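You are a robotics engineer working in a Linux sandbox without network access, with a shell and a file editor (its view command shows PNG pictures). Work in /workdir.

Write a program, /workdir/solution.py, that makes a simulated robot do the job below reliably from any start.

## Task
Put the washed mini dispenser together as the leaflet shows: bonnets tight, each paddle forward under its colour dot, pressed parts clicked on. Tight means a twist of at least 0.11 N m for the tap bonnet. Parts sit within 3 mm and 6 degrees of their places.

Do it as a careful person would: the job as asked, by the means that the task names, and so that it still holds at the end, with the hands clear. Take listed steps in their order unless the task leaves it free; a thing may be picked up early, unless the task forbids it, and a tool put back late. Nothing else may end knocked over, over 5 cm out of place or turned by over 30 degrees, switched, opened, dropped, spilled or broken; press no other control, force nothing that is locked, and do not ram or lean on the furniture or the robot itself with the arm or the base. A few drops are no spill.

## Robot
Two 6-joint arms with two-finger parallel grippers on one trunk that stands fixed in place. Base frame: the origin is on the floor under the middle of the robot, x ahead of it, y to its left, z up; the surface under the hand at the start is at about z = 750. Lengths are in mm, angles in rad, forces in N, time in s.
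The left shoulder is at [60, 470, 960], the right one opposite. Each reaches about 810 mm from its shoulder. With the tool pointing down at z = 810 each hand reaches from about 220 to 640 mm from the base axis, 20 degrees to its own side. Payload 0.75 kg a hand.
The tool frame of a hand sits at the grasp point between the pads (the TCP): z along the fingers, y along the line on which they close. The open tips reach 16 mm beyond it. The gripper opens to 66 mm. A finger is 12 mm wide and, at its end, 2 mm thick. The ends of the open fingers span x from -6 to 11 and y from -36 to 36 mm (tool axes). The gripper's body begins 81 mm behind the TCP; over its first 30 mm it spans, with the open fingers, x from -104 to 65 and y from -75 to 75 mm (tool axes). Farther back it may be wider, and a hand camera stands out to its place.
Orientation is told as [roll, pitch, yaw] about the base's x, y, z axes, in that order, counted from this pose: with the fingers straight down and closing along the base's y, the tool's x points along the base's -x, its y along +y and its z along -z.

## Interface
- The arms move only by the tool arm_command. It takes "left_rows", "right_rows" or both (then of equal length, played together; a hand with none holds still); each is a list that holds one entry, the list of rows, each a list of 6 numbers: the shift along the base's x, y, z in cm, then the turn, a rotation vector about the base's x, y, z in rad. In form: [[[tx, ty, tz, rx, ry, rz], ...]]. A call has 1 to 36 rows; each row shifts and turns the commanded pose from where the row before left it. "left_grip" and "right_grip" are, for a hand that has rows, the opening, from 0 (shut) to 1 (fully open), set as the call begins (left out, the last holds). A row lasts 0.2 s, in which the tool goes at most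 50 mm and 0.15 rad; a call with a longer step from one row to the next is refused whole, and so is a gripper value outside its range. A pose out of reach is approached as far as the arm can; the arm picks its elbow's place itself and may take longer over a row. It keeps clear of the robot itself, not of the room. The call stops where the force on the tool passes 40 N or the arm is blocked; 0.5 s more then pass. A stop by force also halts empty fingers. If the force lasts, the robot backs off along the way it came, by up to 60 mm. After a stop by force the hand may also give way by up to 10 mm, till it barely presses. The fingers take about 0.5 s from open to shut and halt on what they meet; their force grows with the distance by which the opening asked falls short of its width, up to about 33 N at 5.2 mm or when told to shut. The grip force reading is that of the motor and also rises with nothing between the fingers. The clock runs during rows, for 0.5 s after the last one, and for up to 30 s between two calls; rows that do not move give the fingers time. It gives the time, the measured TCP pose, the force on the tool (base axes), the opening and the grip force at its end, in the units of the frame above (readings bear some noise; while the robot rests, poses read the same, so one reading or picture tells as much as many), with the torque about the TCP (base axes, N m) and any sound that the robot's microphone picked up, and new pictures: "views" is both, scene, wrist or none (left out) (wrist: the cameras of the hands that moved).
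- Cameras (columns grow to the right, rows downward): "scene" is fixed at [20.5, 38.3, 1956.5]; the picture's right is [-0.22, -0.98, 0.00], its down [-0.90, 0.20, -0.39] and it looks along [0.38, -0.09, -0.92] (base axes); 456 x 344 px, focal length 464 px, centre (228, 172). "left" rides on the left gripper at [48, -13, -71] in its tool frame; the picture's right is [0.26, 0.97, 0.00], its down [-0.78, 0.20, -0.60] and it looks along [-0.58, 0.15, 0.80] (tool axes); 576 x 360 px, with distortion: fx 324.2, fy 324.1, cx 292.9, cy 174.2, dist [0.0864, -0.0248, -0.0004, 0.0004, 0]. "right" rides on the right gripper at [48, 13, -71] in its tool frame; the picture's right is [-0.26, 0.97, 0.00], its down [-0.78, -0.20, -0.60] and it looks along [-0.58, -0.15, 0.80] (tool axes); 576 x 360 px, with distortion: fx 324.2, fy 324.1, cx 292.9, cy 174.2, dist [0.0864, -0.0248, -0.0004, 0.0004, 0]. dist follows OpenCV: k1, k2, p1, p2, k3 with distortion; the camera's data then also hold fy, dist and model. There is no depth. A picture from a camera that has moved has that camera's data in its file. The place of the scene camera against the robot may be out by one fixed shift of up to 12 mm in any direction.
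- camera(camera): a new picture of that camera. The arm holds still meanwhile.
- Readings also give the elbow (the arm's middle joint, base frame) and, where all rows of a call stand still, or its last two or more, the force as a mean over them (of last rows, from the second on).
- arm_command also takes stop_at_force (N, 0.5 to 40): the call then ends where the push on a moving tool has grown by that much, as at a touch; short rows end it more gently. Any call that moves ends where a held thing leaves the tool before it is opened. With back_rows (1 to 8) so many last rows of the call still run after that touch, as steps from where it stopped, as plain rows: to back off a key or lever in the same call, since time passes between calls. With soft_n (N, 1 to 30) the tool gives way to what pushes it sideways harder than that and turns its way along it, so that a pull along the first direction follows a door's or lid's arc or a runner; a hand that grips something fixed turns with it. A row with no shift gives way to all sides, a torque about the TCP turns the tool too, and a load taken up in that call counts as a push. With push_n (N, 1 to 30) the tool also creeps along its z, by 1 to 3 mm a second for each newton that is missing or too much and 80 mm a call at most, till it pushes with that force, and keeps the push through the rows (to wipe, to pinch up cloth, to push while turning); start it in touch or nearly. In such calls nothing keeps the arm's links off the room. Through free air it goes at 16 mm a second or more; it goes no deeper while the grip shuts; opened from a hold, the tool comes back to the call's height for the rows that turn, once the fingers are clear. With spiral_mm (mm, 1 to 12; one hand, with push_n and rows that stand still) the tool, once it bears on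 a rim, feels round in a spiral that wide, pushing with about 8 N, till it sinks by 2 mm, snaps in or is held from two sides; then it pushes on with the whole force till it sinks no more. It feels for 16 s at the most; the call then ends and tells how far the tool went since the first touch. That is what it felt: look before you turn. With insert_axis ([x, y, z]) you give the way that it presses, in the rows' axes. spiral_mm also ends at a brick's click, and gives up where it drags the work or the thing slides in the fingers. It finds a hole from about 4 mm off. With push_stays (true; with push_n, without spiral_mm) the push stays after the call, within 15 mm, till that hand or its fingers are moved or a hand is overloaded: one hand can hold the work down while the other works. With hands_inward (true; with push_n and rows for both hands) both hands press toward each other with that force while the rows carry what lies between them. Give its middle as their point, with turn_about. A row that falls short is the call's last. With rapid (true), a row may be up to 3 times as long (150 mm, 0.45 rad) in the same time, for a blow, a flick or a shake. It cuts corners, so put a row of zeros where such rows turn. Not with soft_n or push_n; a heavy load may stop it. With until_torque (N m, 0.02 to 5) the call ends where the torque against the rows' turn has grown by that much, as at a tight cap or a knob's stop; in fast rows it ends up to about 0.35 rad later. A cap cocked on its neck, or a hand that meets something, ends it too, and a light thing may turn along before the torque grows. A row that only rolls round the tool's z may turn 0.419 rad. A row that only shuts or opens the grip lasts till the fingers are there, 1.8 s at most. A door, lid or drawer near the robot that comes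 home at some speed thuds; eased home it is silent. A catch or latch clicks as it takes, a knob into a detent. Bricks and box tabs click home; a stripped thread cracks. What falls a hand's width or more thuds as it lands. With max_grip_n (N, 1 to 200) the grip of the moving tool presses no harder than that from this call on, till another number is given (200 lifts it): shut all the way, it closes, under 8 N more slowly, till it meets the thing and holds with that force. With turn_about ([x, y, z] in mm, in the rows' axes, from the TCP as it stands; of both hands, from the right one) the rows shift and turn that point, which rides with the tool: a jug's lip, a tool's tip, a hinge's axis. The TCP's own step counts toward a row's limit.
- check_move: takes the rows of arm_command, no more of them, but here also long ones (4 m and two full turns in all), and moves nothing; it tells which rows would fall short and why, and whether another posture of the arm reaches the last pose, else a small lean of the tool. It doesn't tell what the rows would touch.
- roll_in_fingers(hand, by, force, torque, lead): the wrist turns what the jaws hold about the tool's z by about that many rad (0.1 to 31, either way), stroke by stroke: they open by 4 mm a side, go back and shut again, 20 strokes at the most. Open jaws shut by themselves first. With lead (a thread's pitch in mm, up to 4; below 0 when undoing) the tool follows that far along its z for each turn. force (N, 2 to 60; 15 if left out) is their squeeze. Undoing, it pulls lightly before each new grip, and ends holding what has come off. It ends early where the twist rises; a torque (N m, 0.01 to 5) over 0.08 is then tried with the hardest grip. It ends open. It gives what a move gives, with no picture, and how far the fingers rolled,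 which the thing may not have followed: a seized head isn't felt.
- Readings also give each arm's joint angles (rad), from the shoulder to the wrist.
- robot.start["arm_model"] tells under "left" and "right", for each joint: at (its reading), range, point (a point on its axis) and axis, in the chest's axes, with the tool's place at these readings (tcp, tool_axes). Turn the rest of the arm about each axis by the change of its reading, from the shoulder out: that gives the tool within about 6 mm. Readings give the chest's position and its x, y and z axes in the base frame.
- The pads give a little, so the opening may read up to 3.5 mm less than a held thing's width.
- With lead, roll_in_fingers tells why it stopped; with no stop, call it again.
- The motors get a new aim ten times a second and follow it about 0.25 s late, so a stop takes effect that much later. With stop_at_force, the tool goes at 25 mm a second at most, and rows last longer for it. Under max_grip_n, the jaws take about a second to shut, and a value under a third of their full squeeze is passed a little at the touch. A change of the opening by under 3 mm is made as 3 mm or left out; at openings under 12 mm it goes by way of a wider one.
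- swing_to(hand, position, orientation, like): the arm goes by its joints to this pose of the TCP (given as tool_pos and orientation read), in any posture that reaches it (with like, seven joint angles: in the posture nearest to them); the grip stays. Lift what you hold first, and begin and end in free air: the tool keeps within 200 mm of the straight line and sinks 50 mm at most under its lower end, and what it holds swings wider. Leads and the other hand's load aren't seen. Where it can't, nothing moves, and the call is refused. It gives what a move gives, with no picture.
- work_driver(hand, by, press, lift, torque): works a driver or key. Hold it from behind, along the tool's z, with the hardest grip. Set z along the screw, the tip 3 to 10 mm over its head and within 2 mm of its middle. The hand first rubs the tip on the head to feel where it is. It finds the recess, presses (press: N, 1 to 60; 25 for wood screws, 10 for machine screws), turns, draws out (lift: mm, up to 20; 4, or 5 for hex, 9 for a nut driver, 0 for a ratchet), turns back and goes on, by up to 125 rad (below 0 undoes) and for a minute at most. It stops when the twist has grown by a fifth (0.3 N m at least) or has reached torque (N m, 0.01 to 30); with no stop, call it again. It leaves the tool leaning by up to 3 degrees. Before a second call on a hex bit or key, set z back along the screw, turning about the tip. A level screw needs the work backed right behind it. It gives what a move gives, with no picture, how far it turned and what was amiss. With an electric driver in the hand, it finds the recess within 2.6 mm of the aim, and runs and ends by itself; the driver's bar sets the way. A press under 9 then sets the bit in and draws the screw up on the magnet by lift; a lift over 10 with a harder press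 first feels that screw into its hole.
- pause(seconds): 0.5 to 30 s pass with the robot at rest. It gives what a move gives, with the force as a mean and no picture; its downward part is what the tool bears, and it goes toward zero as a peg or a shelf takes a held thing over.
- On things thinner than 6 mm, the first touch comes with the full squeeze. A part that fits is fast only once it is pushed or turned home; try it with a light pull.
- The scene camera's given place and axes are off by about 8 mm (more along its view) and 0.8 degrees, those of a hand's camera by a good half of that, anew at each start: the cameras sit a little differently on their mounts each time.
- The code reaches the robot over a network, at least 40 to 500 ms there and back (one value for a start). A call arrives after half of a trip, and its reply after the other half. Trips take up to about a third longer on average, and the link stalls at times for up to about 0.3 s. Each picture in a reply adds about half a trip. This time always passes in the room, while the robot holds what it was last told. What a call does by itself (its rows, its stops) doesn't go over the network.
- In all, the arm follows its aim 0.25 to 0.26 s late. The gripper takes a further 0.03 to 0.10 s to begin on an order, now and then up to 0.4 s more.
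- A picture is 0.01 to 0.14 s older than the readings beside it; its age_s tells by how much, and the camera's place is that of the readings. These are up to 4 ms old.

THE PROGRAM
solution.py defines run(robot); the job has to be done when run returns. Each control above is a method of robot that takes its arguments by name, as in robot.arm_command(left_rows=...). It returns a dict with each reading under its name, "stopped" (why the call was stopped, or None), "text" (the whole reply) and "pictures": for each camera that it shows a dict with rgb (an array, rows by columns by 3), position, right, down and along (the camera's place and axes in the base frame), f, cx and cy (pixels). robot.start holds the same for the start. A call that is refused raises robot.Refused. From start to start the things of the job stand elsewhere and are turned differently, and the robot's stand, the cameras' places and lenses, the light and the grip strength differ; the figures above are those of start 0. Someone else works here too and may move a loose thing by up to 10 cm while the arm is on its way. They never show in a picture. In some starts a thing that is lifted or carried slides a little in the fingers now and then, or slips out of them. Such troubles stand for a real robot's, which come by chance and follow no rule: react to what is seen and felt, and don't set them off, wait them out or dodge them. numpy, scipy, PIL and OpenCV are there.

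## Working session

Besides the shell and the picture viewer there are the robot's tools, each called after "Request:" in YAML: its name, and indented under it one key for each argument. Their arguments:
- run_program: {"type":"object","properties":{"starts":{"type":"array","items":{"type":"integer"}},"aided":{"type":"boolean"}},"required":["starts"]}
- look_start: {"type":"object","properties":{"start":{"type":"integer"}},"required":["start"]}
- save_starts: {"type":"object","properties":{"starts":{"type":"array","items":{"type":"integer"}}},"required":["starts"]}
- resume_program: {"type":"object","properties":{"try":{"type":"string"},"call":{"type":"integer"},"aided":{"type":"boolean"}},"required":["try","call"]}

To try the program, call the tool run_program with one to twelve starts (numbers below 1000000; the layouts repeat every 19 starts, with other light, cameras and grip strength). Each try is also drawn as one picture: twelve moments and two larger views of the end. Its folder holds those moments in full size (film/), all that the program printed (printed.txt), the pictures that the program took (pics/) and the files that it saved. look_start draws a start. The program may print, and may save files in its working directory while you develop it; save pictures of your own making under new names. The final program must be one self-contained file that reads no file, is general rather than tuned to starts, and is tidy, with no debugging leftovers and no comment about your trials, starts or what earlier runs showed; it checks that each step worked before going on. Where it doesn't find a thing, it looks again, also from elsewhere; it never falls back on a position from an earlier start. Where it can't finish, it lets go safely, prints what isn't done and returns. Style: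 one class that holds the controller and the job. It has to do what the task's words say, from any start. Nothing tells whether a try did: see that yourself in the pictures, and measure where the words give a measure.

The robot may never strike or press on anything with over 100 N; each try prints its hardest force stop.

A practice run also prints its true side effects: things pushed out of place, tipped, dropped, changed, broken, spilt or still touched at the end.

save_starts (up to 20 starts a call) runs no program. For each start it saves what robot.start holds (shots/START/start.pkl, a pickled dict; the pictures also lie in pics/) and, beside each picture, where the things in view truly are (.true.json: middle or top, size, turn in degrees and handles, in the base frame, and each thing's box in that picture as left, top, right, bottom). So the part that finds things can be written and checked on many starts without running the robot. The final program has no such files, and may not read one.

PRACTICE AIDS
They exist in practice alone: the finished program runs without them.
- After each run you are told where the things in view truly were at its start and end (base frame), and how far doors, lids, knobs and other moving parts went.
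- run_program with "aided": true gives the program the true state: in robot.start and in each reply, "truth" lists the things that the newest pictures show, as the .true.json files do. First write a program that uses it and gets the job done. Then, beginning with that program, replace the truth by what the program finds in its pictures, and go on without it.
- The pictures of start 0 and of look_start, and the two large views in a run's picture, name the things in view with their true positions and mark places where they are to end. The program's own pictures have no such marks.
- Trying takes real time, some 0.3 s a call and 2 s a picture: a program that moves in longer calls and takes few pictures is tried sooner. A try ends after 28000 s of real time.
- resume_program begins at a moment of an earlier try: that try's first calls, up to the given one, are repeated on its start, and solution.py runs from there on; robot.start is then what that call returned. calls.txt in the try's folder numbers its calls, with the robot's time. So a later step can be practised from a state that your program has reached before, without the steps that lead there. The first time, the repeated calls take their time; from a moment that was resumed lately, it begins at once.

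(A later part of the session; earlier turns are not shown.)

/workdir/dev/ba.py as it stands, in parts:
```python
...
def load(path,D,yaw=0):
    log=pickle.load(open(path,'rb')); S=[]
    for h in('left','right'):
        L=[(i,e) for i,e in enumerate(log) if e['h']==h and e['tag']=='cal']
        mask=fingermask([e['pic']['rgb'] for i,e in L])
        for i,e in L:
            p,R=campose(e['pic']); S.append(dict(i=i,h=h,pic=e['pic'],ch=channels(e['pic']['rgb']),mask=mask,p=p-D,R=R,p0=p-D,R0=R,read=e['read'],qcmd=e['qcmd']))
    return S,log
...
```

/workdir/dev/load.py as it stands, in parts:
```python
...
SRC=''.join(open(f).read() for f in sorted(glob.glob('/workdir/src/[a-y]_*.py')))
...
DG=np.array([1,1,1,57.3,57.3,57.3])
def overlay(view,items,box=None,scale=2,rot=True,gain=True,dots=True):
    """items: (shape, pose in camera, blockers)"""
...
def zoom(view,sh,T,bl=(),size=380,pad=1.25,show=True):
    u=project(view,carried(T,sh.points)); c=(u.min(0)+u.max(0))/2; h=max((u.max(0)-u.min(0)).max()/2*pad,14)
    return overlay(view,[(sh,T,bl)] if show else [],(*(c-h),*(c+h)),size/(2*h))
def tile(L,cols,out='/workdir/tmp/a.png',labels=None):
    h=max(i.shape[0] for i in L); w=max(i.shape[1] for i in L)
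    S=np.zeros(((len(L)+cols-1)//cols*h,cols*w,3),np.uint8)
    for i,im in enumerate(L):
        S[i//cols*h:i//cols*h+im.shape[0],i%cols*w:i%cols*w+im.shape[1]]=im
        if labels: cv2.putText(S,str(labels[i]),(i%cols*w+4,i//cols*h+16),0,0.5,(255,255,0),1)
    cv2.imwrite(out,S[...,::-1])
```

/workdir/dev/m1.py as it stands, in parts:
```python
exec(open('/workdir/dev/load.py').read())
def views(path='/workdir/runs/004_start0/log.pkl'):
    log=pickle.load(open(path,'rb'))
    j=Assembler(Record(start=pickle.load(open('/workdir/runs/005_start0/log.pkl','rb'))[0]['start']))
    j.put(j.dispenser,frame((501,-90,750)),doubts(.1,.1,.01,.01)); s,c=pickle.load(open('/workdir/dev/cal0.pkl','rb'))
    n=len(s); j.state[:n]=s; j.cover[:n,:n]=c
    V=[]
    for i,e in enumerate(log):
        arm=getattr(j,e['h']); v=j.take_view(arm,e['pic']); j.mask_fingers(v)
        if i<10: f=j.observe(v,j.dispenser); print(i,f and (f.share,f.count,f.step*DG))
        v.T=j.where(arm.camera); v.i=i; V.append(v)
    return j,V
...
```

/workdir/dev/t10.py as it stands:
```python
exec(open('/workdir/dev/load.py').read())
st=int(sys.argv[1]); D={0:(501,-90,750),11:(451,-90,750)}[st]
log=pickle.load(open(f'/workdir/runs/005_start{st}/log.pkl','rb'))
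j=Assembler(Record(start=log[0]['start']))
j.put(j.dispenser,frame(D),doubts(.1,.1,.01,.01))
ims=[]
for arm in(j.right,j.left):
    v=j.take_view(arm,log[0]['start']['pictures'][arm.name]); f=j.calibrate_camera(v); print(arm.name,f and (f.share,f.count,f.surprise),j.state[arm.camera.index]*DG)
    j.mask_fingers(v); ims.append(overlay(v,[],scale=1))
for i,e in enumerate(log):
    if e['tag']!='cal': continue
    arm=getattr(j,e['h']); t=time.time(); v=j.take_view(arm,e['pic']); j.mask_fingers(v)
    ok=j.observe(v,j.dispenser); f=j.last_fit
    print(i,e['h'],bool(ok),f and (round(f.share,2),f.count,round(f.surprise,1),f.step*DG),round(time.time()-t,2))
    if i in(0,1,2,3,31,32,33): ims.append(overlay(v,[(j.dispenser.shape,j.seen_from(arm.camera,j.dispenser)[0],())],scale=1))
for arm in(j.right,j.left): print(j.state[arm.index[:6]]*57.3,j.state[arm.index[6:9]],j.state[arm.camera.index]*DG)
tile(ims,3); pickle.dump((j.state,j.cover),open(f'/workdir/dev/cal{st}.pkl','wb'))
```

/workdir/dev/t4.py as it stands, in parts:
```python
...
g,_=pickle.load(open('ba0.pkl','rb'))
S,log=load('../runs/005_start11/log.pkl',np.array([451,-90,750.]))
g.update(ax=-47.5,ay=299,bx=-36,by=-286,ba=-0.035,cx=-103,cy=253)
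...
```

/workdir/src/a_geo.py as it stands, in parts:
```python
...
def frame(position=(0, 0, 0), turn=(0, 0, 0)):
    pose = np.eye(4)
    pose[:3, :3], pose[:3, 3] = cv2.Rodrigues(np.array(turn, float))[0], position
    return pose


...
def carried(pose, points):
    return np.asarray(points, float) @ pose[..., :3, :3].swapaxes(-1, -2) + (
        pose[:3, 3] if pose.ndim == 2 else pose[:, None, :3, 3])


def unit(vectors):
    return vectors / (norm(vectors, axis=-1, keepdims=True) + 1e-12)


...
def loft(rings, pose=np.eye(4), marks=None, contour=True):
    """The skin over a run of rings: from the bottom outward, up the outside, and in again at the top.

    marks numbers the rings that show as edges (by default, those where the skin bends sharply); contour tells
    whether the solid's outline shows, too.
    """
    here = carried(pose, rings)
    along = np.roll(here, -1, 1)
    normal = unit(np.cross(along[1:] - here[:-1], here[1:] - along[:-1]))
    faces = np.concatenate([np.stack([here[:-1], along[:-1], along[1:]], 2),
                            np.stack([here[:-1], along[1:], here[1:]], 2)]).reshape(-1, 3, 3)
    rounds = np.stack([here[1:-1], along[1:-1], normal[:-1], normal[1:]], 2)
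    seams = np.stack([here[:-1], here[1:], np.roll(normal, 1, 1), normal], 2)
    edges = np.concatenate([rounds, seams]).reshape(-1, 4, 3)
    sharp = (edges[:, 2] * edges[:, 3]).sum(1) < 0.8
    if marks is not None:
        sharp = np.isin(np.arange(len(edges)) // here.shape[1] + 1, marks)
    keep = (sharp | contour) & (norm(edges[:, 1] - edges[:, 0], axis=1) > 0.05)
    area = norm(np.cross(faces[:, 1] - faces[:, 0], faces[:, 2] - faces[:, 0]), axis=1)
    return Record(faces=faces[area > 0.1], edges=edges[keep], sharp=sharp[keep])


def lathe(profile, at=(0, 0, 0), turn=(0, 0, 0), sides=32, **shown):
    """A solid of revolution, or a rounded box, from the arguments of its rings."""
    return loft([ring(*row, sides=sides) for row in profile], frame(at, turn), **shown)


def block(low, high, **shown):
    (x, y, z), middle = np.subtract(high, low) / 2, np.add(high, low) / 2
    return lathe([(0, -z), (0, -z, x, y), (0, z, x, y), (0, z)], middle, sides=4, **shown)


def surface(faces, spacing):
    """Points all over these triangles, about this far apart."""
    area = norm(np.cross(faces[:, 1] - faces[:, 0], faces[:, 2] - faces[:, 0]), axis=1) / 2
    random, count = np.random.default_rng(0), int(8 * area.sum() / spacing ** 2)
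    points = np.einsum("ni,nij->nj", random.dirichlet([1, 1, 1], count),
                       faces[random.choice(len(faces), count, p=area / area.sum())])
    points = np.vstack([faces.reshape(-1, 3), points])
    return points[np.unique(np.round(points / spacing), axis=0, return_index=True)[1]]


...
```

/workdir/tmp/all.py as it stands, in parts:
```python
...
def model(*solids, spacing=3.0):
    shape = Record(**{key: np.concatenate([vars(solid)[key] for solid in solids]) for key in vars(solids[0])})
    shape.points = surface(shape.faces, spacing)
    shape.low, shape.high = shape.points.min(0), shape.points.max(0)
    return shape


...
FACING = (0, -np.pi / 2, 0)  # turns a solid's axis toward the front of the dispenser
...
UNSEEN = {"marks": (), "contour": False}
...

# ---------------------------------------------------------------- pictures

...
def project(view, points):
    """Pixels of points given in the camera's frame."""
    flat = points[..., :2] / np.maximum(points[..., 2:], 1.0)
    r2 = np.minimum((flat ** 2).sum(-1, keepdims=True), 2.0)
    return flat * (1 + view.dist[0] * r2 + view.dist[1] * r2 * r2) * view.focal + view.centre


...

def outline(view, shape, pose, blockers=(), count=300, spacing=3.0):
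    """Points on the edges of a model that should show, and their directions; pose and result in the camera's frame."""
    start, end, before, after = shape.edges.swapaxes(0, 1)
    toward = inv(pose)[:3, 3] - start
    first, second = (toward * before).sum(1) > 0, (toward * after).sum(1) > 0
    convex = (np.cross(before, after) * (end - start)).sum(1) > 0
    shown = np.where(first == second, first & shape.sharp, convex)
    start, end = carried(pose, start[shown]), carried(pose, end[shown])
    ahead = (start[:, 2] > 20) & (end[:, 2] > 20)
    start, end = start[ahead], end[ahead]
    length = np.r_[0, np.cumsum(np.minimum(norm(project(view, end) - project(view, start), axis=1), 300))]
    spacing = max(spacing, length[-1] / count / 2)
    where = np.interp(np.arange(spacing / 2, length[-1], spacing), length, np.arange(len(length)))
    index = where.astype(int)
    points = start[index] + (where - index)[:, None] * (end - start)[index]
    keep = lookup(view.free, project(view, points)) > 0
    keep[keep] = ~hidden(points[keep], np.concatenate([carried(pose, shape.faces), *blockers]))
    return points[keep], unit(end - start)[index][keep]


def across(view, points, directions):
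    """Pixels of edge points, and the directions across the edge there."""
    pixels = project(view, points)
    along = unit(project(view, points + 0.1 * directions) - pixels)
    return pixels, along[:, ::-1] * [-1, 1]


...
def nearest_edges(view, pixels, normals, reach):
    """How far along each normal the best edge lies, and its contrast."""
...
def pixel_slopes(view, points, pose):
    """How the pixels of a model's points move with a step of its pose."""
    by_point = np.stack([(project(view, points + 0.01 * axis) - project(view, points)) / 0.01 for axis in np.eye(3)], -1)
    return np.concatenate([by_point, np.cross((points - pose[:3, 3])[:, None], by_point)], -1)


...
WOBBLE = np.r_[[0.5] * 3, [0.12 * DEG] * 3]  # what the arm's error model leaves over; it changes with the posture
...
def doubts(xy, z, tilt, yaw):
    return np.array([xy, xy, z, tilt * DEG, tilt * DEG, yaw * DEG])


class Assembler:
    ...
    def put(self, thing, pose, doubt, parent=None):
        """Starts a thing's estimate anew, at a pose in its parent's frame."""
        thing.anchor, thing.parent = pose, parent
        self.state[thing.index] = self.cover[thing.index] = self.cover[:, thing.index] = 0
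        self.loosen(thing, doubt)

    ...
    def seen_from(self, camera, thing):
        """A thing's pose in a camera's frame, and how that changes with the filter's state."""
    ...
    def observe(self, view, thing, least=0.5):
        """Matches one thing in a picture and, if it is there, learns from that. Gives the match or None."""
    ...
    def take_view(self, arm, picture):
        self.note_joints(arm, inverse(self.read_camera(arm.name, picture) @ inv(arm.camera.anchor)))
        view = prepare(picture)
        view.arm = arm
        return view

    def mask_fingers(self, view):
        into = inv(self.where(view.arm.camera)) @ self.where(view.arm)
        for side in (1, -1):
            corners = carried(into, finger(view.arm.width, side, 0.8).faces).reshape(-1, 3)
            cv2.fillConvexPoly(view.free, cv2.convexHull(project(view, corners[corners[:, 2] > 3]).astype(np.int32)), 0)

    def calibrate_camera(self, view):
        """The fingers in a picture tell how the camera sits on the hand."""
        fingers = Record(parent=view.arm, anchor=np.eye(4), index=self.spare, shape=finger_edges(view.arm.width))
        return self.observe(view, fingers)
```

View /workdir/tmp/a.png

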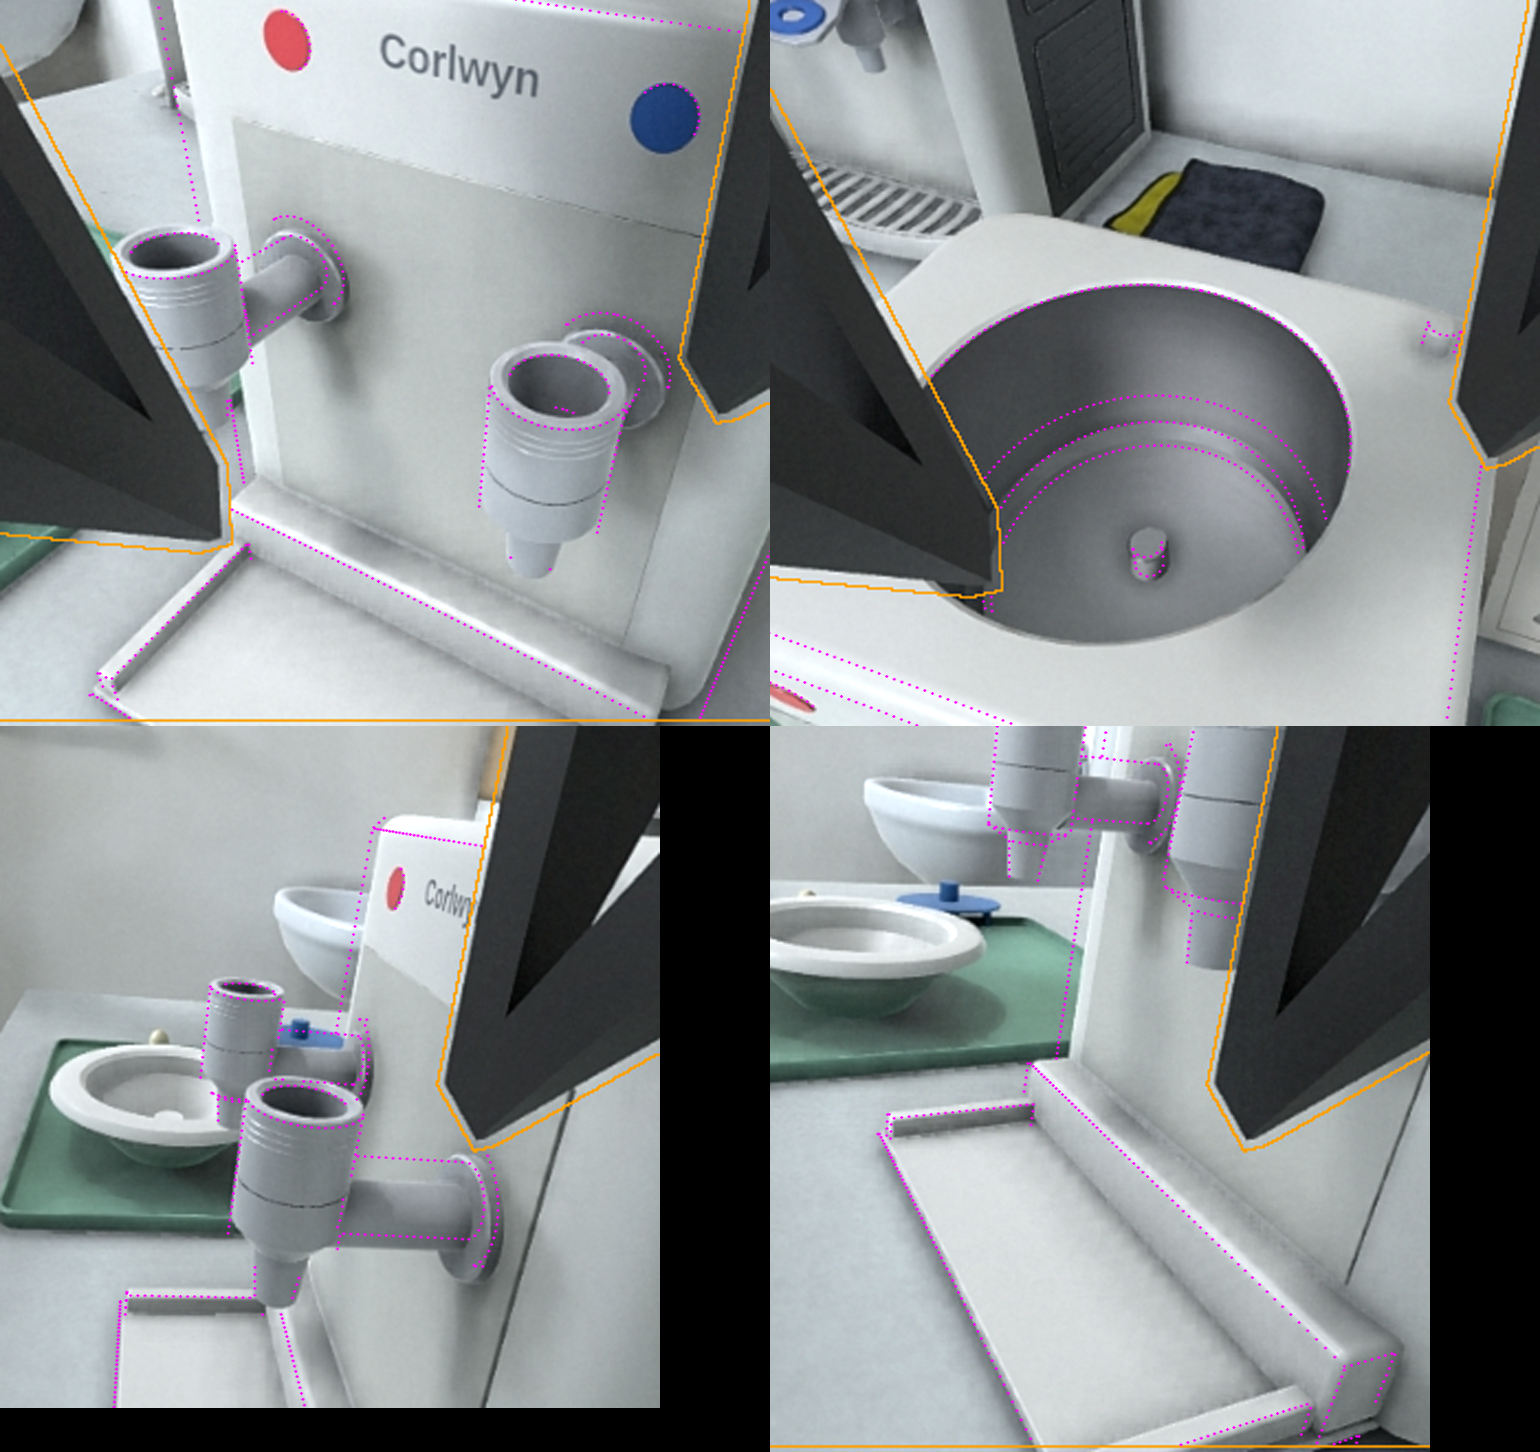

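```bash
cd /workdir && sed -i 's/rounds = np.stack(\[here\[1:-1\], along\[1:-1\], normal\[:-1\], normal\[1:\]\], 2)/rounds = np.stack([here[1:-1], along[1:-1], normal[1:], normal[:-1]], 2)/' src/a_geo.py && cat > dev/sfit.py <<'E'
exec(open('/workdir/dev/load.py').read())
_o=SRC[SRC.index('def outline'):SRC.index('def across')].replace('def outline','def outline2').replace('return points[keep], unit(end - start)[index][keep]','return points[keep], unit(end - start)[index][keep], np.nonzero(shown)[0][ahead][index][keep], (where-index)[keep]')
exec(_o)
def quick(*solids,spacing=0):
    return Record(**{key: np.concatenate([vars(solid)[key] for solid in solids]) for key in vars(solids[0])})
def corr(view,shape,T,bl,reach):
    P,d,idx,fr=outline2(view,shape,T,bl,count=500,spacing=2)
    if len(P)<5: return None
    px,n=across(view,P,d); gap,c=nearest_edges(view,px,n,reach)
    return Record(P=P,n=n,gap=gap,w=c**2/(c**2+.04**2),idx=idx,fr=fr,px=px)
def shape_rows(view,c,T,shapes):
    out=[]
    for s in shapes:
        e=s.edges[c.idx]; X=e[:,0]+c.fr[:,None]*(e[:,1]-e[:,0])
        out.append(((project(view,carried(T,X))-c.px)*c.n).sum(1)/1e-3)
    return np.array(out).T
E
cat > dev/m2.py <<'E'
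exec(open('/workdir/dev/sfit.py').read())
g=dict(kx=40,kr=61.8,kz=227.7,pr=5,pz=168,px=40,fz=150,bx=100,by=-77,br=5,bz=239,tx=-90.9,ty=48.3,tz=165.7,ti=9.5,to=12.7,dx=-45.3,dy=48.3,dz=204.5,dr=6.7,
   flz=138,flr=15,flx=-48,ry=76.7,rz=14.2,rx=-123,panely=66,panelz=184,panelx=-45,fx=-125.5,fzz=3)
def line(a,b,n): return Record(faces=np.zeros((0,3,3)),edges=np.array([[a,b,n,n]],float),sharp=np.ones(1,bool))
def build(g):
    g=Record(**g)
    S=[lathe([(0, 0), (24, 0, 61, 76), (24, 220, 61, 76), (17, g.kz, 61, 76), (g.kr, g.kz), (g.kr, 158), (54, g.fz),(0,g.fz)], (g.kx,0, 0), sides=64, marks=(4,), contour=False),
       lathe([(0,g.fz),(g.pr,g.fz),(g.pr,g.pz),(0,g.pz)],(g.px,0,0),marks=(2,)),
       lathe([(0, 228), (g.br, 228), (g.br, g.bz), (0, g.bz)], (g.bx,g.by, 0), marks=(2,)),
       block((-125.5, -87, 0), (-45, 87, 3), **UNSEEN), block((-60, -87, 0), (-44, 87, 30), **UNSEEN)]
    for s in(1,-1):
        S+=[lathe([(0, 113), (4.5, 113), (6, 127), (g.to, 133),(g.to,134),(0,134)], (g.tx, s*g.ty, 0),**UNSEEN),
            lathe([(0,134), (g.to, 134), (g.to, g.tz), (g.ti, g.tz), (g.ti, 135), (0, 135)], (g.tx, s*g.ty, 0),marks=(3,)),
            lathe([(0, 0), (15, 0), (15, 3), (8, 3), (8, 36), (0, 36)], (-45, s*g.ty, g.flz), FACING, **UNSEEN),
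            lathe([(0, -.3), (g.dr, -.3), (g.dr, 0), (0, 0)], (g.dx,s*g.dy,g.dz), FACING, marks=(2,), contour=False),
            block((-123, s * 79.7 - 3, 0), (-60, s * 79.7 + 3, 14), **UNSEEN),
            line((-120,s*g.ry,g.rz),(-64,s*g.ry,g.rz),(0,-s,0)),line((g.panelx,s*g.panely,40),(g.panelx,s*g.panely,180),(-1,0,0))]
    S+=[line((g.panelx,-62,g.panelz),(g.panelx,62,g.panelz),(-1,0,0))]
    return quick(*S)
V=[];JJ=[]
for st,D,paths in((0,(501,-90,750),('005_start0','004_start0')),(11,(451,-90,750),('005_start11',))):
    start=pickle.load(open(f'/workdir/runs/005_start{st}/log.pkl','rb'))[0]['start']
    j=Assembler(Record(start=start)); j.put(j.dispenser,frame(D),doubts(.01,.01,.01,.01 if st==0 else .5))
    for arm in(j.right,j.left): j.calibrate_camera(j.take_view(arm,start['pictures'][arm.name]))
    j.x0,j.P0=j.state.copy(),j.cover.copy(); j.o=len(JJ)*len(j.state); JJ.append(j)
    for p in paths:
        for i,e in enumerate(pickle.load(open(f'/workdir/runs/{p}/log.pkl','rb'))):
            if (p[:3]=='005' and e['tag']!='cal') or (p[:3]=='004' and i>9): continue
            arm=getattr(j,e['h']); v=j.take_view(arm,e['pic']); j.mask_fingers(v); j.observe(v,j.dispenser); v.q=arm.joints; v.j=j; v.wob=np.zeros(6); v.tag=(p,i); v.changes=None; V.append(v)
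names=[k for k in g if k not in('fz','flz','flr','flx','rx','fx','fzz')]
n0=len(JJ[0].state); N=2*n0+len(names)
def rel(v):
    j=v.j; v.arm.joints=v.q; j.state[v.arm.index[9:]]=v.wob
    return j.seen_from(v.arm.camera,j.dispenser)
for reach in (6,5,4,3,3,2,2,1.5,1.5):
    sh=build(g); shs=[build({**g,k:g[k]+1e-3}) for k in names]
    H=np.zeros((N,N)); b=np.zeros(N); H[2*n0:,2*n0:]+=np.eye(len(names))*.05; keep=[]; rr=[]
    for j in JJ:
        for a in(j.left,j.right): j.state[a.index[9:]]=0
        s=slice(j.o,j.o+n0); I=inv(j.P0); H[s,s]+=I; b[s]+=I@(j.x0-j.state)
    for v in V:
        T,J=rel(v); c=corr(v,sh,T,(),reach)
        if c is None: keep.append(None); continue
        R=np.einsum("ni,nij->nj",c.n,pixel_slopes(v,c.P,T))@J; B=R[:,v.arm.index[9:]].copy(); R[:,v.arm.index[9:]]=0
        A=np.zeros((len(R),N)); A[:,v.j.o:v.j.o+n0]=R; A[:,2*n0:]=shape_rows(v,c,T,shs)
        w=c.w/(1+(c.gap/(.3*reach))**2)*min(1,60/len(R))/.4**2; rr.append(np.abs(c.gap))
        iB=inv(B.T@(w[:,None]*B)+np.diag(WOBBLE**-2)); bB=B.T@(w*c.gap)-v.wob/WOBBLE**2; HAB=A.T@(w[:,None]*B)
        H+=A.T@(w[:,None]*A)-HAB@iB@HAB.T; b+=A.T@(w*c.gap)-HAB@iB@bB; keep.append((iB,bB,HAB))
    d=np.linalg.solve(H,b)
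    for j in JJ: j.state+=d[j.o:j.o+n0]
    for k,x in zip(names,d[2*n0:]): g[k]+=x
    for v,k in zip(V,keep):
        if k: v.wob=v.wob+k[0]@(k[1]-k[2].T@d)
    print(reach,np.median(np.concatenate(rr)).round(2),np.std([v.wob for v in V],0)*DG)
sd=np.sqrt(np.diag(inv(H)))[2*n0:]
print({k:(round(float(g[k]),2),round(float(s),2)) for k,s in zip(names,sd)})
for j in JJ:
    for arm in(j.right,j.left): print(j.state[arm.index[:6]]*57.3,j.state[arm.index[6:9]],j.state[arm.camera.index]*DG)
W={v.tag[1]:v for v in V if v.tag[0]=='004_start0'}; sh=build(g)
tile([overlay(W[i],[(sh,rel(W[i])[0],())],b,2.2) for i,b in((3,(160,0,510,330)),(7,(160,20,510,350)),(8,(100,20,400,330)),(9,(100,0,400,330)))],2)
j=JJ[0]
for a in(j.left,j.right): j.state[a.index[9:]]=0
pickle.dump((j.state,j.cover),open('/workdir/dev/cal0.pkl','wb'))
E
time python3 dev/m2.py
```

```text
6 0.92 [0.3  0.31 0.31 0.07 0.07 0.08]
5 0.34 [0.35 0.29 0.3  0.07 0.08 0.09]
4 0.24 [0.34 0.28 0.31 0.06 0.08 0.08]
3 0.21 [0.33 0.27 0.3  0.06 0.08 0.08]
3 0.21 [0.34 0.26 0.3  0.06 0.08 0.08]
2 0.21 [0.32 0.25 0.28 0.05 0.08 0.07]
2 0.21 [0.32 0.25 0.27 0.05 0.08 0.07]
1.5 0.2 [0.3  0.25 0.25 0.05 0.07 0.07]
1.5 0.2 [0.3  0.25 0.25 0.05 0.07 0.07]
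{'kx': (40.07, 1.74), 'kr': (61.67, 0.05), 'kz': (225.28, 0.07), 'pr': (6.14, 0.07), 'pz': (161.35, 0.3), 'px': (40.39, 1.75), 'bx': (99.25, 1.75), 'by': (-75.73, 0.11), 'br': (4.53, 0.07), 'bz': (235.38, 0.12), 'tx': (-89.48, 1.74), 'ty': (48.1, 0.03), 'tz': (163.93, 0.03), 'ti': (9.58, 0.01), 'to': (13.1, 0.01), 'dx': (-44.05, 1.74), 'dy': (48.1, 0.04), 'dz': (202.33, 0.06), 'dr': (6.92, 0.02), 'ry': (76.91, 0.09), 'rz': (11.66, 0.17), 'panely': (67.24, 4.47), 'panelz': (179.7, 4.47), 'panelx': (-43.65, 4.47)}
[ 0.92 -0.24 -0.1  -2.72 -1.18 -2.18] [-2.83  2.66 -7.85] [ 1.9  -0.4   2.59  0.11 -0.56  0.37]
[ 0.09 -0.72  0.21 -0.85  1.3  -0.51] [  8.23   0.81 -10.48] [-6.9   1.66  1.87  0.23 -0.18 -0.5 ]
[ 0.13 -0.08 -0.04 -0.83 -0.07  0.21] [ 0.26  1.82 -7.28] [-0.85 -0.85 -4.34  0.46 -0.24  0.01]
[-1.14 -0.11 -0.6   3.07 -2.22  2.09] [ -5.65  -2.37 -11.34] [ 1.43 -3.96  1.77 -0.1  -0.63  0.18]
real	0m39.095s
user	0m37.764s
sys	0m0.980s
```

```bash
cd /workdir && python3 dev/t10.py 0 >/dev/null && cat > dev/m3.py <<'E'
exec(open('/workdir/dev/m1.py').read().split("if __name__")[0])
j,V=views()
def blade(top,th):
    return None
P={}
P['plunger']=(model(lathe([(0,0),(9,0),(9,11),(3,11),(3,52),(0,52)])),[(343,-273,754),(405,-273,754)],(10,11,15))
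P['spring']=(model(lathe([(5.5,1),(5.5,0),(7,0),(7,18),(5.5,18),(5.5,1)])),[(343,-323,754)],(10,11,15))
P['bonnet']=(model(lathe([(0,0),(16.5,0),(16.5,26),(4,26),(4,22),(0,22)])),[(343,-379,754)],(10,11,14))
P['collar']=(model(lathe([(0,0),(30,0),(60,25),(60,38),(78,38),(78,42),(72,48),(58,48),(54,30),(25,4),(9,4),(9,20),(0,20)],sides=48)),[(400,160,754)],(9,18,19))
P['spike']=(model(lathe([(0,0),(13.5,0),(13.5,16),(9,16),(9,30),(6,36),(0,39)])),[(395,295,754)],(19,20))
P['filter']=(model(lathe([(0,0),(10,0),(10,19),(7,20),(0,20)])),[(505,285,754)],(20,21))
L=[];lab=[]
for k,(sh,ps,vs) in P.items():
    for i in vs:
        T=inv(V[i].T)@frame(ps[0]); L.append(zoom(V[i],sh,T,size=380)); lab.append(f'{k} {i}')
tile(L,4,labels=lab)
E
python3 dev/m3.py >/dev/null
```

```text
(no output)
```

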